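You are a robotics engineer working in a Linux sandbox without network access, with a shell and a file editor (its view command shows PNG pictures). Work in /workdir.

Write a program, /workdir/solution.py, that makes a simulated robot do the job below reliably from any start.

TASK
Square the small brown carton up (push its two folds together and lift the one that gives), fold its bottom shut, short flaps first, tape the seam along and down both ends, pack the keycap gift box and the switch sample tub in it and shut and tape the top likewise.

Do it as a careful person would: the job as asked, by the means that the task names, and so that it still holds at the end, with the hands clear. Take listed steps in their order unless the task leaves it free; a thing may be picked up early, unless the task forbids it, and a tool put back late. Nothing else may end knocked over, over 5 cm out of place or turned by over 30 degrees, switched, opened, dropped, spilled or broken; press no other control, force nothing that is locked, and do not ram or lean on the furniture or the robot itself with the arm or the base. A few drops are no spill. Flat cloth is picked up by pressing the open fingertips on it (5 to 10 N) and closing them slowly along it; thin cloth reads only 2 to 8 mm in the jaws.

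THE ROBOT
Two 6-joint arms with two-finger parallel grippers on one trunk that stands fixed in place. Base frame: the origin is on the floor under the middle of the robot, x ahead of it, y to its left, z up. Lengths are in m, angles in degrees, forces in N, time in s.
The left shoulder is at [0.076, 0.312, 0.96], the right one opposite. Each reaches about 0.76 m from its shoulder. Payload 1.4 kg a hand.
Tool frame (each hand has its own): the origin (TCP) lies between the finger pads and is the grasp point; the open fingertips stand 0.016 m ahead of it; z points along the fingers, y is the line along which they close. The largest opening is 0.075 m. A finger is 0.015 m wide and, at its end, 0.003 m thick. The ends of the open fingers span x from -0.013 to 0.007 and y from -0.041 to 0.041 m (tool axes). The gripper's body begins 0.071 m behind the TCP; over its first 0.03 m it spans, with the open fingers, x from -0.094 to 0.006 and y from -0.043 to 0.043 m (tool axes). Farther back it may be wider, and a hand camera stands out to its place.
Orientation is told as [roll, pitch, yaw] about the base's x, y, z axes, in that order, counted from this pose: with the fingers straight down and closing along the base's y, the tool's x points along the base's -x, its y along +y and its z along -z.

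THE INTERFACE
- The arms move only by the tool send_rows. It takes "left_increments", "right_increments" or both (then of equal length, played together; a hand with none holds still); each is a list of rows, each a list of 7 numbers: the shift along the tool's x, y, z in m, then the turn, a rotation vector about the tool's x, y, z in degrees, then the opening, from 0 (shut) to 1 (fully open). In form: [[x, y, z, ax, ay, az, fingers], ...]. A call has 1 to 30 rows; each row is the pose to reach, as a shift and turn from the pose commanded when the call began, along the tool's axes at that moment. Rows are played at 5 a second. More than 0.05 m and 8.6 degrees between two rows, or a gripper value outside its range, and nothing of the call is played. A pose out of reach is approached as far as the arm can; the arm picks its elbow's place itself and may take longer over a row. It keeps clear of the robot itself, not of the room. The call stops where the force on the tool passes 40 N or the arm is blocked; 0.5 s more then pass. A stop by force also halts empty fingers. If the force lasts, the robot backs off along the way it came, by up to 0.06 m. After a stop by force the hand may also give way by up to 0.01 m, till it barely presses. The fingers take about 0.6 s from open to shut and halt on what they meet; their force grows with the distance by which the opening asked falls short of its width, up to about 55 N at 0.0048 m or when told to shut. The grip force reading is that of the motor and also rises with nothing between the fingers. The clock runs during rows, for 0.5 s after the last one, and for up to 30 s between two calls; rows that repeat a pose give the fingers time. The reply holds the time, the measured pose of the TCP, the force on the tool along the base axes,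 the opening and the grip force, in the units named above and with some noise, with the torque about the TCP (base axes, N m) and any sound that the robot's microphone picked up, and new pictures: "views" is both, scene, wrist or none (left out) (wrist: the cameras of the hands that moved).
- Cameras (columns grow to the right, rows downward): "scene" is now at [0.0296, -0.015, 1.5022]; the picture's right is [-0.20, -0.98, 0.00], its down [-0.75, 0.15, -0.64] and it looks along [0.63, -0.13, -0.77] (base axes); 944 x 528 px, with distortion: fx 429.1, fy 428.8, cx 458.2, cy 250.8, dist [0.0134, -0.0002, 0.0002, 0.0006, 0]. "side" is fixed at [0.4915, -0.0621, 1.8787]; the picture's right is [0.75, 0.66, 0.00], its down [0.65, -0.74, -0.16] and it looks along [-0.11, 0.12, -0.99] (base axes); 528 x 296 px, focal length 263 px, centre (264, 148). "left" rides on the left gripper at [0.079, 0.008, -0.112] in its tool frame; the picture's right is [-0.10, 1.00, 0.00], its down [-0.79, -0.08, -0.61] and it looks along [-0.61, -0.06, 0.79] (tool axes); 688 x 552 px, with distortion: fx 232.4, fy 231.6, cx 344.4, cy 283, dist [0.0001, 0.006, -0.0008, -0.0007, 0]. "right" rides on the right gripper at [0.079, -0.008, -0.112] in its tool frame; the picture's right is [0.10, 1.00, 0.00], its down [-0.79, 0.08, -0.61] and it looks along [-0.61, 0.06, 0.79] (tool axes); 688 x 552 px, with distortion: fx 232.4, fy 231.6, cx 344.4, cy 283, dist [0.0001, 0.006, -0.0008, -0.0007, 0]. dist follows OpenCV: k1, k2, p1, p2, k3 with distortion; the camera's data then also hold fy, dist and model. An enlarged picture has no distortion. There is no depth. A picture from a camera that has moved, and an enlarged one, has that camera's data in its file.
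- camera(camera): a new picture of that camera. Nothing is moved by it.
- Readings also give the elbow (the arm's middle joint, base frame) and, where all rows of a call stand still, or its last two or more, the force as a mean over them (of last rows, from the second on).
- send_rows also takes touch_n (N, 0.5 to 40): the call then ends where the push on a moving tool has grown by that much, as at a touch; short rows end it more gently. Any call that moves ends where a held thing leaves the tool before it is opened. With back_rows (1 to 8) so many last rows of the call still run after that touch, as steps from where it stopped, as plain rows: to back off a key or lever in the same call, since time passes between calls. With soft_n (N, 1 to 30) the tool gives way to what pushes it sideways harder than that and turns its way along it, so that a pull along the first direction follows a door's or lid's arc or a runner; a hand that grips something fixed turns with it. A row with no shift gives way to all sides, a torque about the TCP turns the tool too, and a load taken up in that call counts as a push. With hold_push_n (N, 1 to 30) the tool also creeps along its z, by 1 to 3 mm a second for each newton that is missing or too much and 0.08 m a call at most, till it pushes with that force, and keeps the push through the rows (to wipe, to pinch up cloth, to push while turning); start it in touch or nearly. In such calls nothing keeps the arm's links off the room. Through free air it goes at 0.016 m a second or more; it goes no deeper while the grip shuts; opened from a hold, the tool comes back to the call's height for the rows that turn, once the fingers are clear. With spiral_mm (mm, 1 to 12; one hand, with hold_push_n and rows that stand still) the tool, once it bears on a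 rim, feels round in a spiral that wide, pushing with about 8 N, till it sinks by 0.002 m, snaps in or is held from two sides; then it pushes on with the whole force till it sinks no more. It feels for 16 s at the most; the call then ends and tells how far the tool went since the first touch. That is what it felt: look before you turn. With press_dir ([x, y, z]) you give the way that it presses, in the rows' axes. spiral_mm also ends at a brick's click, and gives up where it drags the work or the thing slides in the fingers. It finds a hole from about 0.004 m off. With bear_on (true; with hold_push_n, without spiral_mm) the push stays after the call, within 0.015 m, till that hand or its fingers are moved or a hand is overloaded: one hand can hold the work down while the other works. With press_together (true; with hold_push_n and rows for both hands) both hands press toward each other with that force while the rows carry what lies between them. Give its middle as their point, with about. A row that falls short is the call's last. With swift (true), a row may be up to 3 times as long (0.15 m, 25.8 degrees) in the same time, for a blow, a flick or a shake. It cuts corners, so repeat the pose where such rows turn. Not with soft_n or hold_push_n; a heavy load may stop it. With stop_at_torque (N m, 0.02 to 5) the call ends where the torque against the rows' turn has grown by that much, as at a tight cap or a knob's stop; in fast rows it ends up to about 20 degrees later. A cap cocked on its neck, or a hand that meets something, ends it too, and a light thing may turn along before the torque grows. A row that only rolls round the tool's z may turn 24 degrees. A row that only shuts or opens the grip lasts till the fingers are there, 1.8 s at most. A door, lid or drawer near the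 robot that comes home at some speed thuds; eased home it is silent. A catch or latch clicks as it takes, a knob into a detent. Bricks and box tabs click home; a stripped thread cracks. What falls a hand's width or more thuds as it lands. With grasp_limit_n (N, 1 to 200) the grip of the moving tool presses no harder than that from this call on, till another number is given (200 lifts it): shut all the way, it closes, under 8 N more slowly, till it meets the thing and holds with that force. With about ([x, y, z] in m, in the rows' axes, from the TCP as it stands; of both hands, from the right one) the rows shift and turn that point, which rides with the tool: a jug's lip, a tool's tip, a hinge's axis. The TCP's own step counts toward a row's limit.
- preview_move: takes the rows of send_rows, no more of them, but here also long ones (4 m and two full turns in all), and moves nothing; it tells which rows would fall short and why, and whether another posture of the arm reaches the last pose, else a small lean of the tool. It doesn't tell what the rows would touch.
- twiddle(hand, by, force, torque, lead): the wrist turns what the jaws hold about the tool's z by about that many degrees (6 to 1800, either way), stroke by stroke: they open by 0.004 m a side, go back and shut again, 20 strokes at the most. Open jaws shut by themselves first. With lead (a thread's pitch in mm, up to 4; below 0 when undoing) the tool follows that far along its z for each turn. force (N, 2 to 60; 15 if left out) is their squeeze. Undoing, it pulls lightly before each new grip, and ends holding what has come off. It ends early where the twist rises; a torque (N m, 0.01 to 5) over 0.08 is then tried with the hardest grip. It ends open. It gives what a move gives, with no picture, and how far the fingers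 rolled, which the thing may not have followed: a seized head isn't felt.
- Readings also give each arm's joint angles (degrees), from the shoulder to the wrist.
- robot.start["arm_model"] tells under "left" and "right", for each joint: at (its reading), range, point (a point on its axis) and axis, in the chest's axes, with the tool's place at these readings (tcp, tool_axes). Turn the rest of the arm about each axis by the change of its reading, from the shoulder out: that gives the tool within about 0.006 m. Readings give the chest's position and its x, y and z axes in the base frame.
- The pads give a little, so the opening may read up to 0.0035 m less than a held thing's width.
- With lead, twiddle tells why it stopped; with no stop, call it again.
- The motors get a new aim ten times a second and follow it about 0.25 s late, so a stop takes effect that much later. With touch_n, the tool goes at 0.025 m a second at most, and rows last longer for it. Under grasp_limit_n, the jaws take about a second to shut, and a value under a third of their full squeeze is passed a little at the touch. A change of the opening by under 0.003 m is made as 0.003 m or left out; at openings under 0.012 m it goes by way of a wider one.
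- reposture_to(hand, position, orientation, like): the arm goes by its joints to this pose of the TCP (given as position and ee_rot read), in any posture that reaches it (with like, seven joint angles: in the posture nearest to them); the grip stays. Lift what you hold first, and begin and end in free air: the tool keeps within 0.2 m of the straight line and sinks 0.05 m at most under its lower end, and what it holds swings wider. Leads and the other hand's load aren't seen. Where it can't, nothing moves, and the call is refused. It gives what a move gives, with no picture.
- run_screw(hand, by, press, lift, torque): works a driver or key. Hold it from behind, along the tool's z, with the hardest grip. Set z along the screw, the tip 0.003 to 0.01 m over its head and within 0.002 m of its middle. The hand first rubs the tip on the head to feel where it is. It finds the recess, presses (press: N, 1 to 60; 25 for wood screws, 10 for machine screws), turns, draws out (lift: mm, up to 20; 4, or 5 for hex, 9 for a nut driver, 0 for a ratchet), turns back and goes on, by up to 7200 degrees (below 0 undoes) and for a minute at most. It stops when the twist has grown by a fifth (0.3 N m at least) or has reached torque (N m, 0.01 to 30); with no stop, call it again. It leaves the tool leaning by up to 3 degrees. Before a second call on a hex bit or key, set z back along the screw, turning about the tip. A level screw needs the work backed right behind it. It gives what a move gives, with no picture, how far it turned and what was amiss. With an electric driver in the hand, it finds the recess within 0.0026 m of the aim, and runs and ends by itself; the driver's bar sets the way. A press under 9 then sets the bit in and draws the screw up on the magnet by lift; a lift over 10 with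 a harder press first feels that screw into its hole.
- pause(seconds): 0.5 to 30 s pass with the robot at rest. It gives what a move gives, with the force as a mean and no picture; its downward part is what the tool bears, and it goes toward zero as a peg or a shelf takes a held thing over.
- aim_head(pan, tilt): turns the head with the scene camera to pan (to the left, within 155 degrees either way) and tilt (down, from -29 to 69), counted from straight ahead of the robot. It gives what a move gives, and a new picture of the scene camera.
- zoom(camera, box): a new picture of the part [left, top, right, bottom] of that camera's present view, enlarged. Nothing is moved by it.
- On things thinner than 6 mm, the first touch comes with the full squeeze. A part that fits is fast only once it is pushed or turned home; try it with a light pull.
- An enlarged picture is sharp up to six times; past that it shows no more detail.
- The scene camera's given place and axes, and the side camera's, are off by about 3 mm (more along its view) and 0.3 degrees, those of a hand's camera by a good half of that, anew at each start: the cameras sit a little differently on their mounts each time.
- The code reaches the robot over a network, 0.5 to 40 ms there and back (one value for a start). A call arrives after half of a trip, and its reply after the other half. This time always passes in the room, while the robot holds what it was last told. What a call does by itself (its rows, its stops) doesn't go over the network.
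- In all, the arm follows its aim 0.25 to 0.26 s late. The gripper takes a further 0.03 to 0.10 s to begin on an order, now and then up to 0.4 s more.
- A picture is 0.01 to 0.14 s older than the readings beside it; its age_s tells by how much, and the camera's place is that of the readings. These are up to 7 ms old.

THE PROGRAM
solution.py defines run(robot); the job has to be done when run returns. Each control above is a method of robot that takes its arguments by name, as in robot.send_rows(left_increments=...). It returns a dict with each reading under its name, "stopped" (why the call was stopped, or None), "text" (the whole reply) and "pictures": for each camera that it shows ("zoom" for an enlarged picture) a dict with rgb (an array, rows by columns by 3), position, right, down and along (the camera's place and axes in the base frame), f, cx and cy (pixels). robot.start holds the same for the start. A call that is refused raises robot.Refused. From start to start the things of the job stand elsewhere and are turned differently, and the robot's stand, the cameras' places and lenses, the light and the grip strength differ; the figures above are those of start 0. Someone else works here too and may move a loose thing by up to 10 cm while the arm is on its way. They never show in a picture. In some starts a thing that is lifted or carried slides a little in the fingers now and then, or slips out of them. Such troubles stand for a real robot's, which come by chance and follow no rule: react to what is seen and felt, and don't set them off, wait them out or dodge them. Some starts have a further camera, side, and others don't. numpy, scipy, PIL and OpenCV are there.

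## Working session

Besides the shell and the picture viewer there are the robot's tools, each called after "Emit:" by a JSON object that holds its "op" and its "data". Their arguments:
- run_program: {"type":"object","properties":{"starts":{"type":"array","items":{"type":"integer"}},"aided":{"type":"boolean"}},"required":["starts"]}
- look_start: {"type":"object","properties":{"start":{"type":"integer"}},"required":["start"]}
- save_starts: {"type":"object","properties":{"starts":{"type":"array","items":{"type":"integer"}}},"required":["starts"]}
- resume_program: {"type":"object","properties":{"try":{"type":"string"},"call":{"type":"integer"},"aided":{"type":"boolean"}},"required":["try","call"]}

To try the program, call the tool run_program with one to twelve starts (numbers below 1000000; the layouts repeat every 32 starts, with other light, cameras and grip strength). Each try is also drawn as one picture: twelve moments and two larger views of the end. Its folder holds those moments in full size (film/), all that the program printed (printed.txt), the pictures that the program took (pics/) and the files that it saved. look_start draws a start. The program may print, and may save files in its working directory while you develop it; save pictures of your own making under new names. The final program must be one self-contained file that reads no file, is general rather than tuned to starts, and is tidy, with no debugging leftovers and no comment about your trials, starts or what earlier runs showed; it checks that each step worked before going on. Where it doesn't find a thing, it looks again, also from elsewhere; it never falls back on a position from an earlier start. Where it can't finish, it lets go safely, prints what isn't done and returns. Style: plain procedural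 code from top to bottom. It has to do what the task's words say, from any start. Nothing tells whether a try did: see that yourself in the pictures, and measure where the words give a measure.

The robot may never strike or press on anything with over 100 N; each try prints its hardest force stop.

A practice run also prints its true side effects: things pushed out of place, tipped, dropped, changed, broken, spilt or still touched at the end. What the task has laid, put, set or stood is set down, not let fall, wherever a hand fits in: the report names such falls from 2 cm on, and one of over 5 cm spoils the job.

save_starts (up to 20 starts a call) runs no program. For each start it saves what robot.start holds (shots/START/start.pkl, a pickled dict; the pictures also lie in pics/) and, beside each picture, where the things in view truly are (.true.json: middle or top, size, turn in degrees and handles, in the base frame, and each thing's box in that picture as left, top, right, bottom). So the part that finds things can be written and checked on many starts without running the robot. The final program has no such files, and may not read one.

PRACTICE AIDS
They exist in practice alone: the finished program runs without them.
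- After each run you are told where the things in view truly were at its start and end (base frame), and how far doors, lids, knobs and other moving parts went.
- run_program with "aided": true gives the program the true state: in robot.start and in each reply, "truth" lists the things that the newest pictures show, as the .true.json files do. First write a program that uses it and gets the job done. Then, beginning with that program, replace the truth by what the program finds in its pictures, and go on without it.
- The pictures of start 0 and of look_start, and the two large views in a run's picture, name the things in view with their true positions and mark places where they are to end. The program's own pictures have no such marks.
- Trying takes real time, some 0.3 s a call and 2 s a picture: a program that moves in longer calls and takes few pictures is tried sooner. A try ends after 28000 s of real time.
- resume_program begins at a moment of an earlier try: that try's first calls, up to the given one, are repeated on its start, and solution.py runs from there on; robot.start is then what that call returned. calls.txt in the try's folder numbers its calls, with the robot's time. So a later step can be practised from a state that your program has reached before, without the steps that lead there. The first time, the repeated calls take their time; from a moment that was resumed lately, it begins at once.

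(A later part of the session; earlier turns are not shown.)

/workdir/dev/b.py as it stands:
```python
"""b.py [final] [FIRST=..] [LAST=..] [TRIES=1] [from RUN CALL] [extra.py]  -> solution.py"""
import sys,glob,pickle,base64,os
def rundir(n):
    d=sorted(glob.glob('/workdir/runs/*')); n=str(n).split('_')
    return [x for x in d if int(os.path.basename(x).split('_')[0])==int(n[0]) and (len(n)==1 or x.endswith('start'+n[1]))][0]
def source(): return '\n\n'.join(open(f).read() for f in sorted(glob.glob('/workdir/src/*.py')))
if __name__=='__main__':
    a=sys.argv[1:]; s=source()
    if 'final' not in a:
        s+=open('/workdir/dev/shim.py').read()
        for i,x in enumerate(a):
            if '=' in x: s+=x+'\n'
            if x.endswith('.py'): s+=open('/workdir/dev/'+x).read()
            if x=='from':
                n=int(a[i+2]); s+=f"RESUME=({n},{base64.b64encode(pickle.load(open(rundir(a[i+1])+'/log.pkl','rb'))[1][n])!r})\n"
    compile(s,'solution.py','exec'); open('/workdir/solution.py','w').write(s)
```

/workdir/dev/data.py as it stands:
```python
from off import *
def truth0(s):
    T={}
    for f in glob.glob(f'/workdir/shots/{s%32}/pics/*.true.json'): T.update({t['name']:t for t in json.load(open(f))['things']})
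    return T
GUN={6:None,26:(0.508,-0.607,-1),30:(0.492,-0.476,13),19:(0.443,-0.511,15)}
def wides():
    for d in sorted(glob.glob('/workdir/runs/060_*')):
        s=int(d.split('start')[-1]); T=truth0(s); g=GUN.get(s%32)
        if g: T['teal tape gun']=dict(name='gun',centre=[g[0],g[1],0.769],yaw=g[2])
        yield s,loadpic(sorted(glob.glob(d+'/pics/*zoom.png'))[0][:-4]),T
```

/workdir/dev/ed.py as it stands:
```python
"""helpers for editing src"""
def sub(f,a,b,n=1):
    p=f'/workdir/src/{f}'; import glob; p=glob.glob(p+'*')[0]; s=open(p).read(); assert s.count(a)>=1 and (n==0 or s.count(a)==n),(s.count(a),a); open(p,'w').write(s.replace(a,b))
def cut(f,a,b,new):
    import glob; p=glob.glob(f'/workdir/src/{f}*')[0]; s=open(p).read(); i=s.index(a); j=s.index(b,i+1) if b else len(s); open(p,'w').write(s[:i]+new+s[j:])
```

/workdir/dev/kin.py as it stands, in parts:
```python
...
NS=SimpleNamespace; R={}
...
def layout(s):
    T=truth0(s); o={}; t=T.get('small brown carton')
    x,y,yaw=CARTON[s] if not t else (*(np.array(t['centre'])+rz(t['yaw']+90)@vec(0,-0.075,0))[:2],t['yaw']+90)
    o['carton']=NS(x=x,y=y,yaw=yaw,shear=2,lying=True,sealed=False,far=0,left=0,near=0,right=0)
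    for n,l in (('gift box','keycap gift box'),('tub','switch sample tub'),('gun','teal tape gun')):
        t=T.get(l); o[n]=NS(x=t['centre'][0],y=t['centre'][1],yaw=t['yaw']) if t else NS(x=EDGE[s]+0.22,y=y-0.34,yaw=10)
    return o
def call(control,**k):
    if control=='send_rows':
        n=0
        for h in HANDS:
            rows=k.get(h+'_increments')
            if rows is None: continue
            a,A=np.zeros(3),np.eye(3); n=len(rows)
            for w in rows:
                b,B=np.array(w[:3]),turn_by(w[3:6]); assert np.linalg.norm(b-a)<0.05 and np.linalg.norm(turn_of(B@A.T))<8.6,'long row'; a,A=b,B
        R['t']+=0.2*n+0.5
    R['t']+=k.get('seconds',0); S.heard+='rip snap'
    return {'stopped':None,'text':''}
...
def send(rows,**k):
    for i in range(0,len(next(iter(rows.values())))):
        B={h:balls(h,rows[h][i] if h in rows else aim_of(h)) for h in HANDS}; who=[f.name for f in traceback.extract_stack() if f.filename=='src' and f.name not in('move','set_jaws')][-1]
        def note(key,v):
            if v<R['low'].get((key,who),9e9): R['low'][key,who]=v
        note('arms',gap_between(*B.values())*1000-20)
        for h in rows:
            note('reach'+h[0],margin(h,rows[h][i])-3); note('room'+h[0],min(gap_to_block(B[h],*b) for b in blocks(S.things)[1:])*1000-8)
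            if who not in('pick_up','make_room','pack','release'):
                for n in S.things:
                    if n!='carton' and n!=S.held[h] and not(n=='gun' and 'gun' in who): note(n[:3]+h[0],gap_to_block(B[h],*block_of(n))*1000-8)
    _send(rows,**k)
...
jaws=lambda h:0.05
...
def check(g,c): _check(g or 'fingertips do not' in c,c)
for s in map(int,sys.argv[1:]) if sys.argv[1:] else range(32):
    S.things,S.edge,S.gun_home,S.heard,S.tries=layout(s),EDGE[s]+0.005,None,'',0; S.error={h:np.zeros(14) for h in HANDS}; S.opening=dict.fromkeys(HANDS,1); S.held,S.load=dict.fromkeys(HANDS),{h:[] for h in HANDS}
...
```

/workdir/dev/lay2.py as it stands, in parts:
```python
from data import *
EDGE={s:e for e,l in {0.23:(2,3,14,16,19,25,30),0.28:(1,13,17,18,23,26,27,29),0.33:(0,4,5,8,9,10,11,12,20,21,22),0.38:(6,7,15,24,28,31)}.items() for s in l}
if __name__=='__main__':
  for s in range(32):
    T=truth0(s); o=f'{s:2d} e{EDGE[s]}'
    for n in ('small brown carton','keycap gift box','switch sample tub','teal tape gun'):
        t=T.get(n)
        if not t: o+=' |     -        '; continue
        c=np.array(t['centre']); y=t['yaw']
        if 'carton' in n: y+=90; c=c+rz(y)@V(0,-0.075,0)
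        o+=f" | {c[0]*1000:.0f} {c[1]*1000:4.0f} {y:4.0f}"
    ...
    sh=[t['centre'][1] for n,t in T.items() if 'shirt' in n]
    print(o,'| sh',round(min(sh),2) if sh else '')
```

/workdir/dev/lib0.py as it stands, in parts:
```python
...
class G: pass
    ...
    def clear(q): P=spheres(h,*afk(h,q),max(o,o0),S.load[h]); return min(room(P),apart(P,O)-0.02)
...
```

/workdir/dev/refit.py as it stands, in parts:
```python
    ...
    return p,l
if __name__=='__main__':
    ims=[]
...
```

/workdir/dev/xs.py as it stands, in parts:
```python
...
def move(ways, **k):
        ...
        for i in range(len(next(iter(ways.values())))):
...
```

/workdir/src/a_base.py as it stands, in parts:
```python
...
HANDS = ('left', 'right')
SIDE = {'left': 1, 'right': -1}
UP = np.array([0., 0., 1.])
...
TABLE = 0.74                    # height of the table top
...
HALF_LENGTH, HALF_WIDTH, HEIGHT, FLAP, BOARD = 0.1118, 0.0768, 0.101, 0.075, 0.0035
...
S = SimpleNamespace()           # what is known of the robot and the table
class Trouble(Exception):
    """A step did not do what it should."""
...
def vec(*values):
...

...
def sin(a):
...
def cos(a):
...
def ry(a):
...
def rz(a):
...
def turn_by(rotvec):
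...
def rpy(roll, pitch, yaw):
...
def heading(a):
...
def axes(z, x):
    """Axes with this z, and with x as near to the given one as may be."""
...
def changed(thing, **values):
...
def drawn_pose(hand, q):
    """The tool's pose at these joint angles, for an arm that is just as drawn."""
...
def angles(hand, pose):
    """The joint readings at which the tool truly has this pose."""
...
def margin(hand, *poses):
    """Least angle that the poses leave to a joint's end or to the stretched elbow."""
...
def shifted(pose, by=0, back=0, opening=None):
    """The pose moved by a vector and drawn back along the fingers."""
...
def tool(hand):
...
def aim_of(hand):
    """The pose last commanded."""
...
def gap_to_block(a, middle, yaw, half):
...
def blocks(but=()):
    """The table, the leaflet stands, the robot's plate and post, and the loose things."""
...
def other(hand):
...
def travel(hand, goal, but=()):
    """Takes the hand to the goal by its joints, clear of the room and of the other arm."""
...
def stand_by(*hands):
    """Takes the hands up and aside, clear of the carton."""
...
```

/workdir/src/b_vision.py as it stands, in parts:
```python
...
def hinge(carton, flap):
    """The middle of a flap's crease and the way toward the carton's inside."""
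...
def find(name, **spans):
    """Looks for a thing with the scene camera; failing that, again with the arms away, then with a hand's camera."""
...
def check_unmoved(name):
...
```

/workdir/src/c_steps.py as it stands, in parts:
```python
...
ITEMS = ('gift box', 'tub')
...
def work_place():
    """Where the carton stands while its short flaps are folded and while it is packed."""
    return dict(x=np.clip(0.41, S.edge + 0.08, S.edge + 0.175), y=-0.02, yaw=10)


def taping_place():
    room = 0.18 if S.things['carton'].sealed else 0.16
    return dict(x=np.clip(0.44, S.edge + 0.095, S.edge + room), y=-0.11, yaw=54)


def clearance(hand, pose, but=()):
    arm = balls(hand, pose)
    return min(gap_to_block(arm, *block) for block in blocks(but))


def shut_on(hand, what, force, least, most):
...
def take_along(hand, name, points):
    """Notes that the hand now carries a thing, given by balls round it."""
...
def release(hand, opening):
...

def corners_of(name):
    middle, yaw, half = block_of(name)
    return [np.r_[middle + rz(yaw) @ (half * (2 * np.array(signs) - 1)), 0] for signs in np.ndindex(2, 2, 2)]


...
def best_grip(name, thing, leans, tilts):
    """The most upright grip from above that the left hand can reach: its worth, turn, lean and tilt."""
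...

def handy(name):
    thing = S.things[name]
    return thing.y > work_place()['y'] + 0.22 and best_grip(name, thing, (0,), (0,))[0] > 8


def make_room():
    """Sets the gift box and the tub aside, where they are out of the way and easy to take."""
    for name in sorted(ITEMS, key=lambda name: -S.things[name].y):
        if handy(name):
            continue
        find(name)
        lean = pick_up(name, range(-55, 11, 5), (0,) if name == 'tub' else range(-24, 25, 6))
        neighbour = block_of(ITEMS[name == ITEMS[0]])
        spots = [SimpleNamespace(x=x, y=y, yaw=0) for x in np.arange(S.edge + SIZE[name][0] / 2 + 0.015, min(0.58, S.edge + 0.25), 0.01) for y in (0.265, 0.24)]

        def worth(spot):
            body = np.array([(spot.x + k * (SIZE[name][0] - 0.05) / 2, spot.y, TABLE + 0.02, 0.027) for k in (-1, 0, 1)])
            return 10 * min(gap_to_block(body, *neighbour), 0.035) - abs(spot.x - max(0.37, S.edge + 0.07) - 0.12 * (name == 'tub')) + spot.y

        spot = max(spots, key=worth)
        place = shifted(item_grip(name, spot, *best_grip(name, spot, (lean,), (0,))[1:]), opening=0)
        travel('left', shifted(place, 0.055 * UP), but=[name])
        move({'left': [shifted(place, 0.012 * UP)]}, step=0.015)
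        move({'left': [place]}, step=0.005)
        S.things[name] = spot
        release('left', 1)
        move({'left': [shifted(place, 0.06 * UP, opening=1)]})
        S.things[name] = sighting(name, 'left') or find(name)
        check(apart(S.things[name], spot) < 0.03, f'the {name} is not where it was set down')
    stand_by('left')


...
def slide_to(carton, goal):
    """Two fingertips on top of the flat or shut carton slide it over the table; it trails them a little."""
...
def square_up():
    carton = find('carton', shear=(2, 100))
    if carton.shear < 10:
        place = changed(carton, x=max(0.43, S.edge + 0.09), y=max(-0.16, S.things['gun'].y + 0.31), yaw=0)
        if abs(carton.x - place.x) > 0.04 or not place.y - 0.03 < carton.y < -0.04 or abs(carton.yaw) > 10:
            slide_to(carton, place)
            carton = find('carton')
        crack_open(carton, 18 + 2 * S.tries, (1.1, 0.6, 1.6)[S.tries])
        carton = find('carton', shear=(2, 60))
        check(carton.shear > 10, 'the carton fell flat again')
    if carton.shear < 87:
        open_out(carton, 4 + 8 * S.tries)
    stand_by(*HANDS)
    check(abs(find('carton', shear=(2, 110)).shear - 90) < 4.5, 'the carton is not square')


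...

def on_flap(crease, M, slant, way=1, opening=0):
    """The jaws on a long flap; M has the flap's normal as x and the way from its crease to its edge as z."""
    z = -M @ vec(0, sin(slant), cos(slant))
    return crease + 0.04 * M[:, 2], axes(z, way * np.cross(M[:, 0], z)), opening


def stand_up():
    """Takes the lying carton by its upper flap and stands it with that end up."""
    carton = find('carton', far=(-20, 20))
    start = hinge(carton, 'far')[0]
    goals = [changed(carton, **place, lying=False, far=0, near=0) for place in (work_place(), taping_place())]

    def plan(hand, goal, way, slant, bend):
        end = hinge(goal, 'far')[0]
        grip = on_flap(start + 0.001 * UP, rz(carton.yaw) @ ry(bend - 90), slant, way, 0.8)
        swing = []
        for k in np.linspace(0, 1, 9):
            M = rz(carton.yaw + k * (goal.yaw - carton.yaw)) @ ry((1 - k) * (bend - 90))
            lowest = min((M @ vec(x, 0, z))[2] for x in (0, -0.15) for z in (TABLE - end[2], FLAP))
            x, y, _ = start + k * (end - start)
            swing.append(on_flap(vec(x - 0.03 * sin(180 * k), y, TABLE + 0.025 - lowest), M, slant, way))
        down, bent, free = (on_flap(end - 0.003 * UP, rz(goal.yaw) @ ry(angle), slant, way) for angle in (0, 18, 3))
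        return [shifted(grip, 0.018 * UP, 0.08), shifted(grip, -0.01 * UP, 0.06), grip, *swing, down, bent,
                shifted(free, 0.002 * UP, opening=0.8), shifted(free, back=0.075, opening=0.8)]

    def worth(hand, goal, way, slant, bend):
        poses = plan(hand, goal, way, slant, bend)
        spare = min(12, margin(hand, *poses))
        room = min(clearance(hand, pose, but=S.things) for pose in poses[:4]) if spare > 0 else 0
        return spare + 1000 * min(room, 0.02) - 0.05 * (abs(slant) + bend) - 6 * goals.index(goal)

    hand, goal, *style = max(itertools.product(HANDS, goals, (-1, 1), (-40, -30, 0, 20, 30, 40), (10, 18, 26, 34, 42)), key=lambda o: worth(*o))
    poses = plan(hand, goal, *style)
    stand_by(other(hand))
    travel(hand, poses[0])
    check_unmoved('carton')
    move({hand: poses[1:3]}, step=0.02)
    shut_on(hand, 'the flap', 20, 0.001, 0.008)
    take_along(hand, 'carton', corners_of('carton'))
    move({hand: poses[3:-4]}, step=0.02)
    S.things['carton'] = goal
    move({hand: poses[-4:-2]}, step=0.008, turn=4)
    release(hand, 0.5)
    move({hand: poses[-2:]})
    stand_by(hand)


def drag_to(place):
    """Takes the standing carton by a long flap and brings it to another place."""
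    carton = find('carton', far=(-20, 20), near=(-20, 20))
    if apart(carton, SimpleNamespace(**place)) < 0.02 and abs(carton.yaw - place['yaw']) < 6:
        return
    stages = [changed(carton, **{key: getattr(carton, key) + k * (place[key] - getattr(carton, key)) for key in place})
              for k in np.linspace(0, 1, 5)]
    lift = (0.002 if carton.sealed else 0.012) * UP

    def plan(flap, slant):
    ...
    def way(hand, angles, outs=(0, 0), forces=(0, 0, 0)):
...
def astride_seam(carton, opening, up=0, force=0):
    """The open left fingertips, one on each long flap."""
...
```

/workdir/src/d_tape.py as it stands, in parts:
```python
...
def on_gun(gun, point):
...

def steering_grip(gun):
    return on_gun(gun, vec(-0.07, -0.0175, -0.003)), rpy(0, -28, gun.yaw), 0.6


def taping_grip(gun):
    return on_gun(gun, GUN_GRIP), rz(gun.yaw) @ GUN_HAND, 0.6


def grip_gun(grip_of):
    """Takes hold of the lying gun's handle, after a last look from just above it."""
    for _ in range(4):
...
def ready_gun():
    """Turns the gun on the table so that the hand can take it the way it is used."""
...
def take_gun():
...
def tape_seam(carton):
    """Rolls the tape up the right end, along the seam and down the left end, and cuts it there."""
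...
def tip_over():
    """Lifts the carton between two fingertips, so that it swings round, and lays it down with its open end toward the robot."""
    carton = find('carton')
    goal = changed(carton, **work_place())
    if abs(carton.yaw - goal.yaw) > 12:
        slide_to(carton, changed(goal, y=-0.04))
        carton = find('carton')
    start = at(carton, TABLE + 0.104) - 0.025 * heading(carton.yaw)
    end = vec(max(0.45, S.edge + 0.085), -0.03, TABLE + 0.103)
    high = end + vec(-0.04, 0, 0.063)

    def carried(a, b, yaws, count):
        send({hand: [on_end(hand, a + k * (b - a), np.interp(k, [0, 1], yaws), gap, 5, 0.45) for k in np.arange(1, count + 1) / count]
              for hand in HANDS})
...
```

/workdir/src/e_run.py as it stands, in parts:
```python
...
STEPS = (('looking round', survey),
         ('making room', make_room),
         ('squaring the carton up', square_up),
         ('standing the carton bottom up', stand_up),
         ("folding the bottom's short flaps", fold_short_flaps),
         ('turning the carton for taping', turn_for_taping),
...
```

Emit:
{"op": "resume_program", "data": {"try": "065_start3", "call": 67, "aided": true}}

```text
start 3: the program ran to its end; ended at 177 s after 36 calls; force stops 0; side effects: none; picture: runs/066_start3/film.png
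truly, at the start (base frame, m): small brown carton middle [0.407, -0.033, 0.742], turned -95.0 degrees; keycap gift box middle [0.382, 0.204, 0.758], turned -169.0 degrees; small brown carton inside top [0.363, -0.029, 0.818], turned -95.0 degrees; switch sample tub middle [0.513, 0.301, 0.761], turned 41.0 degrees; folded green t-shirt middle [0.386, 0.564, 0.77], turned -89.0 degrees; folded green t-shirt middle [0.383, 0.555, 0.75], turned -91.0 degrees; teal tape gun middle [0.473, -0.458, 0.769], turned -2.0 degrees; small brown carton right bottom flap middle [0.306, -0.21, 0.744], turned to -0.0 degrees (shut 90.0, open 0.0); small brown carton right wall middle [0.391, -0.218, 0.744], turned to 2.0 degrees (shut 90.0, open 0.0); small brown carton back bottom flap middle [0.306, -0.175, 0.751], turned to 0.0 degrees (shut 90.0, open 0.0); small brown carton back wall middle [0.394, -0.183, 0.751], turned to 178.0 degrees (shut 90.0, open 0.0); small brown carton back top flap middle [0.483, -0.19, 0.751], turned to 0.0 degrees (shut 90.0, open 0.0)
truly, at the end (base frame, m): small brown carton middle [0.338, -0.121, 0.866], turned -40.0 degrees; keycap gift box middle [0.38, 0.219, 0.758], turned -166.0 degrees; small brown carton inside top [0.387, -0.062, 0.911], turned -40.0 degrees; switch sample tub middle [0.513, 0.301, 0.761], turned 41.0 degrees; folded green t-shirt middle [0.386, 0.564, 0.77], turned -89.0 degrees; small brown carton front bottom flap middle [0.338, -0.12, 0.955], turned to 0.9 degrees (shut 90.0, open 0.0); folded green t-shirt middle [0.383, 0.555, 0.75], turned -91.0 degrees; teal tape gun middle [0.473, -0.458, 0.769], turned -2.0 degrees; small brown carton right bottom flap middle [0.492, -0.16, 0.951], turned to -0.0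 degrees (shut 90.0, open 0.0); small brown carton right wall middle [0.492, -0.16, 0.866], turned to 65.0 degrees (shut 90.0, open 0.0); small brown carton front top flap middle [0.338, -0.12, 0.778], turned to 1.2 degrees (shut 90.0, open 0.0); small brown carton right top flap middle [0.492, -0.16, 0.782], turned to -0.0 degrees (shut 90.0, open 0.0); small brown carton left bottom flap middle [0.322, -0.015, 0.951], turned to 0.0 degrees (shut 90.0, open 0.0); small brown carton back bottom flap middle [0.477, -0.053, 0.955], turned to -3.4 degrees (shut 90.0, open 0.0); mould leaflet middle [0.671, 0.41, 0.873], turned 90.0 degrees; small brown carton left wall middle [0.322, -0.015, 0.866], turned to 65.0 degrees (shut 90.0, open 0.0)
truly, parts that move: small brown carton right bottom flap turns from 90 (shut) to 0 (open) degrees: -0 at the start, -0 to -0 on the way, -0 at the end; small brown carton right wall turns from 90 (shut) to 0 (open) degrees: 2 at the start, 2 to 89.8 on the way, 65 at the end; small brown carton back bottom flap turns from 90 (shut) to 0 (open) degrees: 0 at the start, -17.3 to 1.2 on the way, -3.4 at the end; small brown carton back wall turns from 90 (shut) to 0 (open) degrees: 178 at the start, 45 to 178 on the way, 115 at the end; small brown carton back top flap turns from 90 (shut) to 0 (open) degrees: 0 at the start, -10 to 0.6 on the way, 0.6 at the end; small brown carton left wall turns from 90 (shut) to 0 (open) degrees: 2 at the start, 2 to 135 on the way, 65 at the end; small brown carton left top flap turns from 90 (shut) to 0 (open) degrees: 0 at the start, -1.6 to 0 on the way, -1.4 at the end; small brown carton left bottom flap turns from 90 (shut) to 0 (open) degrees: 0 at the start, 0 to 0 on the way, 0 at the end
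== 3 [67] t143 standing the carton bottom up
[68] carton 407,-17 y-5 f-1 v1.00 e.58 c.82
[70] carton 407,-17 y-5 v.79 e.54 c.81
[71]  l tip=286,16,921 d=-2,1,0 F=-1,-1,2 o=59.9
[72]  
[73]  l tip=331,-17,907 d=-1,1,-1 F=-2,3,2 o=59.9
[74]  
[76]  l tip=331,-17,984 d=-1,2,-5 F=1,-2,-3 o=3.0
[77]   T 358,-13,801 y-3 t23 Kbf=-3 Kw=94 lw=86 rw=86
[78]  l tip=332,-26,999 d=-2,0,-4 F=-2,3,-3 o=3.0
[79]   T 332,-21,814 y3 t31 Kbf=-3 Kw=94 lw=86 rw=86
[80]  l tip=336,-32,1009 d=-3,1,-3 F=-1,3,-2 o=3.0
[81]   T 309,-33,826 y10 t39 Kbf=-3 Kw=94 lw=86 rw=86
[82]  l tip=346,-38,1016 d=-2,0,-1 F=-0,3,-3 o=3.0
[83]   T 299,-49,834 y17 t46 Kbf=-3 Kw=96 lw=84 rw=84
[84]  l tip=362,-43,1018 d=1,0,1 F=1,-3,2 o=3.0
[85]   T 300,-65,841 y25 t52 Kbf=-4 Kw=98 lw=82 rw=82
[86]  l tip=381,-48,1015 d=2,-0,3 F=-2,5,-3 o=3.0
[87]   T 305,-82,848 y33 t59 Kbf=-5 ftf=2 Kw=104 lw=76 rw=76
[88]  l tip=404,-51,1006 d=3,-0,4 F=-2,5,-1 o=3.0
[89]   T 315,-94,854 y39 t66 Kbf=-5 ftf=4 Kw=112 lw=68 rw=68
[90]  l tip=431,-51,992 d=5,1,5 F=5,-4,4 o=3.0
[91]   T 332,-103,861 y46 t75 Kbf=-4 ftf=6 Kw=123 lw=57 rw=57
[92]  l tip=455,-52,972 d=4,1,4 F=-4,5,-0 o=3.0
[93]   T 353,-104,866 y54 t87 ftf=5 ltf=-2 Kw=138 lw=42 rw=42
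[94]  l tip=462,-59,963 d=9,-5,22 F=-4,4,19 o=3.0
[95]   T 389,-69,866 y54 t90 ftf=2 Kw=140 lw=40 rw=40
[96]  l tip=468,-58,961 d=11,-10,21 F=-0,3,15 o=3.0
[97]   T 385,-87,866 y53 t90 Kbf=-17 Ktf=-10 ftf=2 Kw=136 lw=44 rw=44
[99]  l tip=451,-53,942 d=-1,-1,0 F=-4,3,-2 o=59.9
[100]   T 408,-89,866 y50 t90 Kbf=-3 Kw=115 lw=65 rw=65
[101]  l tip=422,-27,1002 d=-1,-0,-3 F=-1,1,-2 o=59.9
[102]   T 408,-89,866 y50 t90 Kbf=-3 Kw=115 lw=65 rw=65
== END [103] t177
```

```bash
cd /workdir/dev; cat > x.py <<'EOF'
from ed import *
sub('c','''def corners_of(name):''','''def lower(hand, most):
    """Lowers the hand till what it holds stands firm, which shows in the hand staying behind."""
    start, lags = aim_of(hand), []
    for drop in np.arange(0.005, most, 0.005):
        move({hand: [shifted(start, -drop * UP)]})
        lags.append(tool(hand)[0][2] - aim_of(hand)[0][2])
        if len(lags) > 1 and lags[-1] - lags[-2] > 0.002 and lags[-1] > 0.005:
            move({hand: [shifted(start, (lags[-1] - drop - 0.001) * UP)]})
            return
    raise Trouble('nothing bears what is being set down')


def corners_of(name):''')
cut('c','def handy(name):','def make_room','''def squaring_place():
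    return dict(x=max(0.43, S.edge + 0.09), y=max(-0.16, S.things['gun'].y + 0.31), yaw=0)


def right_side(name):
    return min(corner[1] for corner in corners_of(name))


def handy(name):
    return right_side(name) > max(0.205, squaring_place()['y'] + 0.312) and best_grip(name, S.things[name], (0,), (0,))[0] > 8


''')
sub('c','''        place = changed(carton, x=max(0.43, S.edge + 0.09), y=max(-0.16, S.things['gun'].y + 0.31), yaw=0)
        if abs(carton.x - place.x) > 0.04 or not place.y - 0.03 < carton.y < -0.04 or abs(carton.yaw) > 10:''','''        place = changed(carton, **squaring_place())
        if abs(carton.x - place.x) > 0.04 or not place.y - 0.03 < carton.y < min(map(right_side, ITEMS)) - 0.312 or abs(carton.yaw) > 10:''')
cut('c',"            x, y, _ = start + k * (end - start)","def drag_to","""            x, y, _ = start + k * (end - start)
            swing.append(on_flap(vec(x, y, TABLE + 0.06 - lowest), M, slant, way))
        return [shifted(grip, 0.018 * UP, 0.08), shifted(grip, -0.01 * UP, 0.06), grip, *swing,
                *(on_flap(end + up * UP, rz(goal.yaw) @ ry(angle), slant, way) for up, angle in ((0.035, 0), (0, 18)))]

    def worth(hand, goal, way, slant, bend):
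        poses = plan(hand, goal, way, slant, bend)
        spare = min(12, margin(hand, *poses))
        room = min(clearance(hand, pose, but=S.things) for pose in poses[:4]) if spare > 0 else 0
        return spare + 1000 * min(room, 0.02) - 0.03 * abs(slant) - 0.15 * bend - 6 * goals.index(goal)

    options = itertools.product(HANDS, goals, (-1, 1), (-40, -30, 0, 20, 30, 40), (10, 16, 22, 28, 34, 42))
    hand, goal, *style = max(options, key=lambda option: worth(*option))
    poses = plan(hand, goal, *style)
    stand_by(other(hand))
    travel(hand, poses[0])
    check_unmoved('carton')
    move({hand: poses[1:3]}, step=0.02)
    shut_on(hand, 'the flap', 20, 0.001, 0.008)
    take_along(hand, 'carton', corners_of('carton'))
    move({hand: poses[3:-1]}, step=0.02)
    check(jaws(hand) > 0.001, 'the flap has slipped out')
    S.things['carton'] = goal
    lower(hand, 0.06)
    # The carton's weight has bent the flap inward, where it would be in the short flaps' way.
    (p, R, _), crease = aim_of(hand), hinge(goal, 'far')[0]
    bent, free = ((crease + Q @ (p - crease), Q @ R, 0) for Q in (turn_by(angle * heading(goal.yaw + 90)) for angle in (18, 3)))
    move({hand: [bent]}, turn=4)
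    release(hand, 0.5)
    move({hand: [shifted(free, opening=0.8), shifted(free, back=0.075, opening=0.8)]})
    stand_by(hand)


""")
EOF
python3 x.py; cat > t6.py <<'EOF'
import sys
s=open('kin.py').read().replace("for s in map(int","""def lower(hand,most): move({hand:[shifted(aim_of(hand),-0.03*UP)]})
for s in map(int""")
open('kin.py','w').write(s)
EOF
python3 t6.py; sed -i "s/    poses = plan(hand, goal, \*style)/    poses = plan(hand, goal, *style); print('STYLE', hand, goals.index(goal), style, round(worth(hand, goal, *style)))/" ../src/c_steps.py; for s in "3 30" "18 13" "0 9" "7 24"; do python3 kin.py $s | cut -c1-300 & done; wait
```

```text
STYLE left 0 [-1, 40, 10] -12
7 0.38 t120 
    3 FAIL the left hand cannot reach ['stand_up', 'move', 'send', 'check'] 3:reachl@stand_up=-13
STYLE left 0 [-1, 40, 10] -12
24 0.38 t123 
    3 FAIL the left hand cannot reach ['stand_up', 'move', 'send', 'check'] 3:reachl@stand_up=-13
STYLE left 1 [1, 40, 22] 22
STYLE left 0 [1, 40, 16] 28
18 0.28 t638
STYLE left 1 [1, 40, 22] 22
STYLE left 0 [1, 40, 16] 28
13 0.28 t643
STYLE left 1 [1, 40, 22] 22
STYLE left 0 [1, 40, 16] 28
0 0.33 t644
STYLE left 1 [1, 40, 22] 22
STYLE left 0 [1, 40, 16] 28
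9 0.33 t636
STYLE left 1 [1, 30, 28] 21
STYLE left 0 [1, 40, 16] 28
3 0.23 t601 3:rooml@stand_up=-11 14:roomr@roll_to=-23 14:roomr@tape_seam=-4
STYLE left 1 [1, 40, 22] 22
STYLE left 0 [1, 40, 16] 28
30 0.23 t639 1:rooml@make_room=-4 2:gunr@crack_open=-4 3:rooml@stand_up=-1 11:rooml@pick_up=-3 14:roomr@roll_to=-23 14:roomr@tape_seam=-4
```

```bash
cd /workdir/dev; cat > t7.py <<'EOF'
import sys
exec(open('kin.py').read().split("for s in map(int")[0])
np.set_printoptions(precision=0,suppress=True,linewidth=200)
src=open('../src/c_steps.py').read(); i=src.index('def stand_up'); j=src.index('    options = itertools',i)
exec(src[i:j]+"    return plan,worth,goals\n")
for s,x in ((7,0.475),(18,0.43),(3,0.43)):
    S.things,S.edge,S.gun_home,S.heard,S.tries=layout(s),EDGE[s]+0.005,None,'',0; S.error={h:np.zeros(14) for h in HANDS}; S.load={h:[] for h in HANDS}
    S.things['carton']=changed(S.things['carton'],x=x,y=-0.07,yaw=0,shear=90)
    plan,worth,goals=stand_up()
    for g in goals:
      for h in HANDS:
        o=max(itertools.product([h],[g],(-1,1),(-50,-40,-30,0,20,30,40,50),(10,16,22,28,34,42)),key=lambda o:worth(*o))
        P=plan(*o); print(s,h,goals.index(g),o[2:],round(worth(*o)),np.array([margin(h,p) for p in P]),angles(h,min(P,key=lambda p:margin(h,p))))
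EOF
python3 t7.py
```

```text
7 left 0 (-1, 40, 10) -12 [ 4. -3.  9. 21. 14.  9.  4. -1. -4. -6. -8. -9. -9. -9.] [ 20.  45.  49.  62.  56. 127.]
7 right 0 (1, -50, 10) -73 [ -3. -14.  -3.  21.  22.  20.  18.  17.  17.  17.  18. -25. -17. -70.] [ 15.  75. -41. 158.  39.  98.]
7 left 1 (1, 50, 16) 21 [18. 11. 19. 41. 50. 60. 70. 64. 53. 44. 40. 41. 47. 55.] [ 56.  24. 153. -77.  94. -77.]
7 right 1 (-1, 40, 16) -53 [-36. -25.  -2. -18.   9.  20.  23.  21.  17.  13.   8.   3.  12. -43.] [  44.   71.  -12.  131.  132. -102.]
18 left 0 (1, 50, 22) 27 [16. 18. 26. 40. 49. 58. 64. 68. 60. 53. 46. 39. 45. 25.] [ 64.  -1. 159. -54. 101. -70.]
18 right 0 (1, -50, 16) -20 [ -3. -10.  -1.  16.  19.  17.  15.  15.  14.  15.  16.  15.  17. -16.] [ 17.  73.  13. 104.  38. 100.]
18 left 1 (1, 40, 22) 22 [23. 24. 35. 46. 59. 64. 63. 51. 42. 33. 29. 31. 39. 51.] [ 72.   0. 152. -43. 118. -66.]
18 right 1 (-1, 40, 34) -40 [-27. -15.   1. -24. -13.  -4.   1.   5.   6.   7.   8.   9.  15. -23.] [ 70.  59.  48. 115. 145.  24.]
3 left 0 (1, 50, 22) 27 [16. 18. 26. 40. 49. 58. 64. 68. 60. 53. 46. 39. 45. 25.] [ 64.  -1. 159. -54. 101. -70.]
3 right 0 (1, -50, 16) -20 [ -3. -10.  -1.  16.  19.  17.  15.  15.  14.  15.  16.  15.  17. -16.] [ 17.  73.  13. 104.  38. 100.]
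3 left 1 (1, 40, 22) 22 [23. 24. 35. 46. 59. 63. 63. 51. 43. 39. 39. 43. 49. 61.] [ 72.   0. 152. -43. 118. -66.]
3 right 1 (-1, 30, 16) -27 [-15.  -4.  13.   5.  20.  28.  29.  25.  20.  15.  10.   5.  12. -17.] [ 49.  62.  28. 105. 121. -95.]
```

```bash
cd /workdir/dev; cat > x.py <<'EOF'
from ed import *
cut('c',"def on_flap(","def drag_to",'''def on_flap(crease, M, slant, opening=0):
    """The left jaws, slanting, on a long flap; M has the flap's normal as x and the way from its crease to its edge as z."""
    z = -M @ vec(0, sin(slant), cos(slant))
    return crease + M @ vec(0, 0.0003 * slant, 0.04), axes(z, np.cross(M[:, 0], z)), opening


def stand_up():
    """Takes the lying carton by its upper flap and stands it with that end up."""
    carton = find('carton', far=(-20, 20))
    goal = changed(carton, **work_place(), lying=False, far=0, near=0)
    start, end = hinge(carton, 'far')[0], hinge(goal, 'far')[0]

    def plan(slant, bend):
        grip = on_flap(start + 0.001 * UP, rz(carton.yaw) @ ry(bend - 90), slant, 0.8)
        swing = []
        for k in np.linspace(0, 1, 9):
            M = rz(carton.yaw + k * (goal.yaw - carton.yaw)) @ ry((1 - k) * (bend - 90))
            lowest = min((M @ vec(x, 0, z))[2] for x in (0, -0.15) for z in (TABLE - end[2], FLAP))
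            x, y, _ = start + k * (end - start)
            swing.append(on_flap(vec(x, y, TABLE + 0.05 - lowest), M, slant))
        return [shifted(grip, 0.018 * UP, 0.08), shifted(grip, -0.01 * UP, 0.06), grip, *swing,
                *(on_flap(end + up * UP, rz(goal.yaw) @ ry(angle), slant) for up, angle in ((0.035, 0), (0, 18)))]

    def worth(style):
        poses = plan(*style)
        room = min(clearance('left', pose, but=S.things) for pose in poses[:4])
        return min(12, margin('left', *poses)) + 1000 * min(room, 0.02) - 0.05 * style[0] - 0.15 * style[1]

    style = max(itertools.product(range(30, 56, 5), range(10, 40, 4)), key=worth)
    poses = plan(*style); print('STYLE', style, round(worth(style)))
    stand_by('right')
    travel('left', poses[0])
    check_unmoved('carton')
    move({'left': poses[1:3]}, step=0.02)
    shut_on('left', 'the flap', 20, 0.001, 0.008)
    take_along('left', 'carton', corners_of('carton'))
    move({'left': poses[3:-1]}, step=0.02)
    check(jaws('left') > 0.001, 'the flap has slipped out')
    S.things['carton'] = goal
    lower('left', 0.06)
    # The carton's weight has bent the flap inward, where it would be in the short flaps' way.
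    p, R, _ = aim_of('left')
    bent, free = ((end + Q @ (p - end), Q @ R, 0) for Q in (turn_by(angle * heading(goal.yaw + 90)) for angle in (18, 3)))
    move({'left': [bent]}, turn=4)
    release('left', 0.5)
    move({'left': [shifted(free, opening=0.8), shifted(free, back=0.075, opening=0.8)]})
    stand_by('left')


''')
EOF
python3 x.py; for s in "3 30" "18 13" "0 9" "7 24"; do python3 kin.py $s | cut -c1-300 & done; wait
```

```text
STYLE (55, 18) 3
7 0.38 t126 
    3 FAIL the left hand cannot reach ['stand_up', 'move', 'send', 'check'] 3:reachl@stand_up=-18
STYLE (55, 18) 3
24 0.38 t129 
    3 FAIL the left hand cannot reach ['stand_up', 'move', 'send', 'check'] 3:reachl@stand_up=-18
STYLE (50, 22) 26
STYLE (40, 18) 27
18 0.28 t621
STYLE (50, 22) 26
STYLE (40, 18) 27
13 0.28 t626
STYLE (50, 22) 26
STYLE (40, 18) 27
0 0.33 t626
STYLE (50, 22) 26
STYLE (40, 18) 27
9 0.33 t619
STYLE (45, 30) 25
STYLE (40, 18) 27
3 0.23 t587 3:rooml@stand_up=-22 14:roomr@roll_to=-23 14:roomr@tape_seam=-4
STYLE (50, 22) 26
STYLE (40, 18) 27
30 0.23 t624 1:rooml@make_room=-4 2:gunr@crack_open=-4 11:rooml@pick_up=-3 14:roomr@roll_to=-23 14:roomr@tape_seam=-4
```

```bash
cd /workdir/dev; cat > t7.py <<'EOF'
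import sys
exec(open('kin.py').read().split("for s in map(int")[0])
np.set_printoptions(precision=0,suppress=True,linewidth=200)
print_=print; print=lambda *a,**k:None
LOWS={}
def send(rows,**k):
    for h in rows:
        m=margin(h,*rows[h]); LOWS[STEP]=min(LOWS.get(STEP,99),m); S.sent[h]=drawn_pose(h,angles(h,rows[h][-1])); S.opening[h]=rows[h][-1][2]
def travel(h,g,but=()): send({h:[g]})
s=7
for y in (-0.02,0.02,0.06):
  for yaw in (0,10,20,30):
    S.things,S.edge,S.gun_home,S.heard,S.tries=layout(s),EDGE[s]+0.005,None,'',0; S.error={h:np.zeros(14) for h in HANDS}; S.opening=dict.fromkeys(HANDS,1); S.held,S.load=dict.fromkeys(HANDS),{h:[] for h in HANDS}
    S.sent={h:(vec(0.17,0.58*SIDE[h],1.03),rpy(0,-10,65*SIDE[h])) for h in HANDS}; R['t']=0; LOWS.clear()
    S.things['gift box']=NS(x=.455,y=.265,yaw=0); S.things['tub']=NS(x=.56,y=.265,yaw=0)
    S.things['carton']=changed(S.things['carton'],x=0.475,y=-0.07,yaw=0,shear=90)
    work_place=lambda:dict(x=S.edge+0.075,y=y,yaw=yaw)
    for STEP in (3,4,5,8,9,10,11,12,13):
        try: STEPS[STEP][1]()
        except Trouble as e: LOWS[STEP]=-99
    print_(y,yaw,{k:round(v) for k,v in LOWS.items()})
EOF
python3 t7.py
```

```text
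-0.02 0 {3: -53, 4: 6, 5: 14, 8: 4, 9: -32, 10: 4, 11: 1, 12: 14, 13: 14}
-0.02 10 {3: -10, 4: 6, 5: 14, 8: 4, 9: 14, 10: 4, 11: 1, 12: 6, 13: 14}
-0.02 20 {3: 14, 4: 5, 5: 14, 8: 4, 9: 14, 10: 3, 11: -1, 12: 5, 13: 14}
-0.02 30 {3: 13, 4: 2, 5: 14, 8: -3, 9: 14, 10: 1, 11: -2, 12: 2, 13: 14}
0.02 0 {3: -49, 4: 6, 5: 14, 8: 4, 9: -27, 10: 4, 11: 3, 12: 14, 13: 14}
0.02 10 {3: -6, 4: 6, 5: 14, 8: 4, 9: 9, 10: 4, 11: 3, 12: 6, 13: 14}
0.02 20 {3: 14, 4: 4, 5: 14, 8: 4, 9: 14, 10: 3, 11: 3, 12: 5, 13: 14}
0.02 30 {3: 13, 4: 4, 5: 14, 8: -3, 9: 12, 10: 3, 11: 2, 12: 4, 13: 14}
0.06 0 {3: -52, 4: 6, 5: 14, 8: 4, 9: -25, 10: 5, 11: 4, 12: 14, 13: 14}
0.06 10 {3: -6, 4: 6, 5: 14, 8: 4, 9: 13, 10: 5, 11: 4, 12: 8, 13: 14}
0.06 20 {3: 10, 4: 4, 5: 14, 8: 4, 9: 14, 10: 4, 11: 4, 12: 6, 13: 14}
0.06 30 {3: 13, 4: 4, 5: 14, 8: -3, 9: 14, 10: 4, 11: 4, 12: 4, 13: 14}
```

```bash
cd /workdir/dev; cat > x.py <<'EOF'
from ed import *
sub('c',"    return dict(x=np.clip(0.41, S.edge + 0.08, S.edge + 0.175), y=-0.02, yaw=10)","""    far = np.interp(S.edge, [0.28, 0.38], [0, 1])
    return dict(x=np.clip(0.41, S.edge + 0.08, S.edge + 0.175), y=-0.02 + 0.05 * far, yaw=10 + 10 * far)""")
sub('c',"; print('STYLE', style, round(worth(style)))","")
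sub('c',"""    style = max(itertools.product(range(30, 56, 5), range(10, 40, 4)), key=worth)
    poses = plan(*style)
""","""    poses = plan(*max(itertools.product(range(30, 51, 5), range(10, 40, 4)), key=worth))
""")
sub('d',"""    goal = changed(carton, **work_place())
    if abs(carton.yaw - goal.yaw) > 12:
        slide_to(carton, changed(goal, y=-0.04))""","""    goal = changed(carton, x=work_place()['x'], y=-0.04, yaw=10)
    if abs(carton.yaw - goal.yaw) > 12:
        slide_to(carton, goal)""")
s=open('kin.py').read()
s=s.replace("note('room'+h[0],min(gap_to_block(B[h],*b) for b in blocks(S.things)[1:])*1000-8)","""gs=[(gap_to_block(B[h],*b),j) for j,b in enumerate(blocks(S.things)) if j]; g,j=min(gs); note('room'+h[0]+str(j)+('' if g>0.008 else f"b{np.argmin([gap_to_block(B[h][i:i+1],*blocks(S.things)[j]) for i in range(len(B[h]))])}/{len(B[h])}"),g*1000-8)""")
open('kin.py','w').write(s)
EOF
python3 x.py; for s in "3 30" "18 31" "0 9" "7 24"; do python3 kin.py $s | cut -c1-400 & done; wait
```

```text
18 0.28 t621
31 0.38 t193 
    6 FAIL the right hand cannot reach ['ready_gun', 'grip_gun', 'travel', 'check']
0 0.33 t625
9 0.33 t617
3 0.23 t587 3:rooml1b29/45@stand_up=-22 14:roomr4b27/47@roll_to=-23 14:roomr4b28/47@roll_to=-15 14:roomr2b26/47@roll_to=-1 14:roomr2b27/47@roll_to=-9 14:roomr5b1/47@roll_to=-6 14:roomr5b1/47@tape_seam=-4
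30 0.23 t624 1:rooml4b33/45@make_room=-4 1:rooml4b25/37@make_room=-4 2:gunr@crack_open=-4 11:rooml4b25/37@pick_up=-3 11:rooml4b33/45@pick_up=-3 14:roomr4b27/47@roll_to=-23 14:roomr4b28/47@roll_to=-15 14:roomr2b26/47@roll_to=-1 14:roomr2b27/47@roll_to=-9 14:roomr5b1/47@roll_to=-6 14:roomr5b1/47@tape_seam=-4
7 0.38 t628 11:reachl@pack=-0
24 0.38 t631 11:reachl@pack=-0
```

```bash
cd /workdir/dev; cat > t7.py <<'EOF'
import sys
exec(open('kin.py').read().split("for s in map(int")[0])
from multiprocessing import Pool
def travel(h,g,but=()): S.sent[h]=drawn_pose(h,angles(h,g)); S.opening[h]=g[2]
def job(a):
    s,sealed,x,y,yaw=a
    S.things,S.edge,S.gun_home,S.heard,S.tries=layout(s),EDGE[s]+0.005,None,'rip snap',0; S.error={h:np.zeros(14) for h in HANDS}; S.opening=dict.fromkeys(HANDS,1); S.held,S.load=dict.fromkeys(HANDS),{h:[] for h in HANDS}
    S.sent={h:(vec(0.17,0.58*SIDE[h],1.03),rpy(0,-10,65*SIDE[h])) for h in HANDS}; R['t']=0; R['low']={}
    del S.things['tub'],S.things['gift box']
    ready_gun(); take_gun(); R['low']={}
    c=S.things['carton']=changed(S.things['carton'],x=x,y=y,yaw=yaw,shear=90,lying=False,sealed=sealed,far=90,near=90,left=90,right=90)
    travel('left',astride_seam(c,0.5,-0.004,16))
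    try: tape_seam(c)
    except Trouble as e: return a,str(e)
    g=lambda *p:round(min(v for k,v in R['low'].items() if k[0].startswith(p)))
    return a,dict(arms=g('arms')+20,leaf=g('roomr1','roomr2','roomr3','roomr4')+8,plate=min([v+8 for k,v in R['low'].items() if k[0].startswith(('roomr5','roomr6','rooml'))]+[99])//1,reach=g('reach')+3)
if __name__=='__main__':
    for r in Pool(4).map(job,eval(sys.argv[1])): print(*r)
EOF
python3 t7.py "[(3,True,x,y,yaw) for x in (0.39,0.405) for y in (-0.11,-0.16) for yaw in (36,42,48,54)]+[(3,False,0.395,-0.11,yaw) for yaw in (42,48,54,60)]"
```

```text
(3, True, 0.39, -0.11, 36) {'arms': 18, 'leaf': 55, 'plate': np.float64(-1.0), 'reach': 19}
(3, True, 0.39, -0.11, 42) {'arms': 43, 'leaf': 39, 'plate': np.float64(-9.0), 'reach': 23}
(3, True, 0.39, -0.11, 48) {'arms': 40, 'leaf': 24, 'plate': np.float64(-13.0), 'reach': 26}
(3, True, 0.39, -0.11, 54) {'arms': 38, 'leaf': 10, 'plate': np.float64(-12.0), 'reach': 24}
(3, True, 0.39, -0.16, 36) {'arms': 42, 'leaf': 56, 'plate': np.float64(0.0), 'reach': 20}
(3, True, 0.39, -0.16, 42) {'arms': 39, 'leaf': 40, 'plate': np.float64(-9.0), 'reach': 23}
(3, True, 0.39, -0.16, 48) {'arms': 37, 'leaf': 25, 'plate': np.float64(-13.0), 'reach': 20}
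(3, True, 0.39, -0.16, 54) {'arms': 35, 'leaf': 12, 'plate': np.float64(-12.0), 'reach': 13}
(3, True, 0.405, -0.11, 36) {'arms': 14, 'leaf': 40, 'plate': np.float64(12.0), 'reach': 21}
(3, True, 0.405, -0.11, 42) {'arms': 42, 'leaf': 24, 'plate': np.float64(4.0), 'reach': 25}
(3, True, 0.405, -0.11, 48) {'arms': 40, 'leaf': 9, 'plate': np.float64(-2.0), 'reach': 29}
(3, True, 0.405, -0.11, 54) {'arms': 37, 'leaf': -5, 'plate': np.float64(-7.0), 'reach': 24}
(3, True, 0.405, -0.16, 36) {'arms': 37, 'leaf': 41, 'plate': np.float64(12.0), 'reach': 22}
(3, True, 0.405, -0.16, 42) {'arms': 39, 'leaf': 25, 'plate': np.float64(5.0), 'reach': 26}
(3, True, 0.405, -0.16, 48) {'arms': 36, 'leaf': 10, 'plate': np.float64(-2.0), 'reach': 21}
(3, True, 0.405, -0.16, 54) {'arms': 34, 'leaf': -3, 'plate': np.float64(-7.0), 'reach': 13}
(3, False, 0.395, -0.11, 42) {'arms': 43, 'leaf': 40, 'plate': np.float64(45.0), 'reach': 23}
(3, False, 0.395, -0.11, 48) {'arms': 41, 'leaf': 25, 'plate': np.float64(36.0), 'reach': 27}
(3, False, 0.395, -0.11, 54) {'arms': 38, 'leaf': 11, 'plate': np.float64(25.0), 'reach': 29}
(3, False, 0.395, -0.11, 60) {'arms': 35, 'leaf': -1, 'plate': np.float64(25.0), 'reach': 25}
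```

```bash
cd /workdir/dev; sed -i "s/plate=min(\(.*\))\/\/1,/plate=round(min(\1)),/" t7.py; python3 t7.py "[(3,True,0.415,y,yaw) for y in (-0.14,-0.17) for yaw in (30,36,42)]+[(18,se,0.44,y,yaw) for se in (True,False) for y,yaw in ((-0.11,54),(-0.14,42),(-0.16,36))]+[(7,se,0.48,y,yaw) for se in (True,False) for y,yaw in ((-0.11,54),(-0.14,42),(-0.16,36))]"
```

```text
(3, True, 0.415, -0.14, 30) the left hand cannot reach
(3, True, 0.415, -0.14, 36) {'arms': 25, 'leaf': 31, 'plate': 22, 'reach': 24}
(3, True, 0.415, -0.14, 42) {'arms': 40, 'leaf': 14, 'plate': 13, 'reach': 27}
(3, True, 0.415, -0.17, 30) the left hand cannot reach
(3, True, 0.415, -0.17, 36) {'arms': 39, 'leaf': 32, 'plate': 22, 'reach': 24}
(3, True, 0.415, -0.17, 42) {'arms': 38, 'leaf': 15, 'plate': 13, 'reach': 26}
(18, True, 0.44, -0.11, 54) {'arms': 36, 'leaf': 10, 'plate': 24, 'reach': 25}
(18, True, 0.44, -0.14, 42) {'arms': 39, 'leaf': 39, 'plate': 35, 'reach': 28}
(18, True, 0.44, -0.16, 36) {'arms': 21, 'leaf': 56, 'plate': 43, 'reach': 16}
(18, False, 0.44, -0.11, 54) {'arms': 37, 'leaf': 16, 'plate': 71, 'reach': 30}
(18, False, 0.44, -0.14, 42) {'arms': 41, 'leaf': 45, 'plate': 80, 'reach': 26}
(18, False, 0.44, -0.16, 36) {'arms': 13, 'leaf': 63, 'plate': 56, 'reach': -1}
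(7, True, 0.48, -0.11, 54) {'arms': 36, 'leaf': 71, 'plate': 53, 'reach': 26}
(7, True, 0.48, -0.14, 42) {'arms': 34, 'leaf': 99, 'plate': 62, 'reach': 19}
(7, True, 0.48, -0.16, 36) {'arms': -14, 'leaf': 116, 'plate': 67, 'reach': 5}
(7, False, 0.48, -0.11, 54) {'arms': 36, 'leaf': 76, 'plate': 95, 'reach': 30}
(7, False, 0.48, -0.14, 42) {'arms': 27, 'leaf': 105, 'plate': 80, 'reach': 1}
(7, False, 0.48, -0.16, 36) the left hand cannot reach
```

```bash
cd /workdir/dev; cat > x.py <<'EOF'
from ed import *
cut('c',"def taping_place():","def clearance",'''def taping_place():
    """The seam runs aslant there, so that the tape gun passes between the leaflet stands, the robot and the left arm."""
    far = np.interp(S.edge, [0.235, 0.335], [0, 1])
    return dict(x=np.clip(0.44, S.edge + 0.095, S.edge + 0.178), y=-0.16 + 0.05 * far, yaw=38 + 14 * far)


''')
cut('d',"def steering_grip(gun):","def taping_grip",'''def steering_grip(gun):
    """A grip with the hand's camera away from the roller, leaning so far that it reaches the gun's own place."""
    def grip(gun, lean):
        return on_gun(gun, vec(-0.07, -0.0175, -0.003)), rpy(0, -lean, gun.yaw), 0.6

    home = S.gun_home or gun
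    return grip(gun, next((lean for lean in range(28, 48, 4) if margin('right', grip(home, lean), shifted(grip(home, lean), 0.06 * UP)) > 8), 48))


''')
s=open('kin.py').read().replace("NS(x=EDGE[s]+0.22,y=y-0.34,yaw=10)","NS(x=EDGE[s]+0.26,y=y-0.34,yaw=10)"); open('kin.py','w').write(s)
EOF
python3 x.py; for s in "3 30" "18 31" "0 14" "7 2"; do python3 kin.py $s | cut -c1-400 & done; wait; python3 b.py LAST=7 TRIES=1
```

```text
7 0.38 t629 11:reachl@pack=-0
2 0.23 t586 2:tubl@open_out=-7 3:rooml1b29/45@stand_up=-22 11:rooml4b25/37@pick_up=-0 11:rooml4b33/45@pick_up=-0
3 0.23 t588 3:rooml1b29/45@stand_up=-22
30 0.23 t625 1:rooml4b33/45@make_room=-4 1:rooml4b25/37@make_room=-4 11:rooml4b25/37@pick_up=-3 11:rooml4b33/45@pick_up=-3
18 0.28 t622
31 0.38 t641 11:reachl@pack=-0
0 0.33 t625
14 0.23 t628 1:rooml4b33/45@make_room=-4 1:rooml4b25/37@make_room=-4 11:rooml4b25/37@pick_up=-3 11:rooml4b33/45@pick_up=-3
```

```bash
cd /workdir/dev; python3 - <<'EOF'
from ed import *
sub('c',"max(0.37, S.edge + 0.07)","max(0.34, S.edge + 0.07)")
sub('c',"< min(map(right_side, ITEMS)) - 0.312","< min(map(right_side, ITEMS)) - 0.32")
sub('c',"squaring_place()['y'] + 0.312","squaring_place()['y'] + 0.33")
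EOF
for s in 30 14 2 16; do python3 kin.py $s | cut -c1-400 & done; wait; python3 b.py LAST=7 TRIES=1
```

```text
2 0.23 t586 2:tubl@open_out=-7 3:rooml1b29/45@stand_up=-22 11:rooml4b25/37@pick_up=-0 11:rooml4b33/45@pick_up=-0
30 0.23 t625
14 0.23 t627
16 0.23 t628
```

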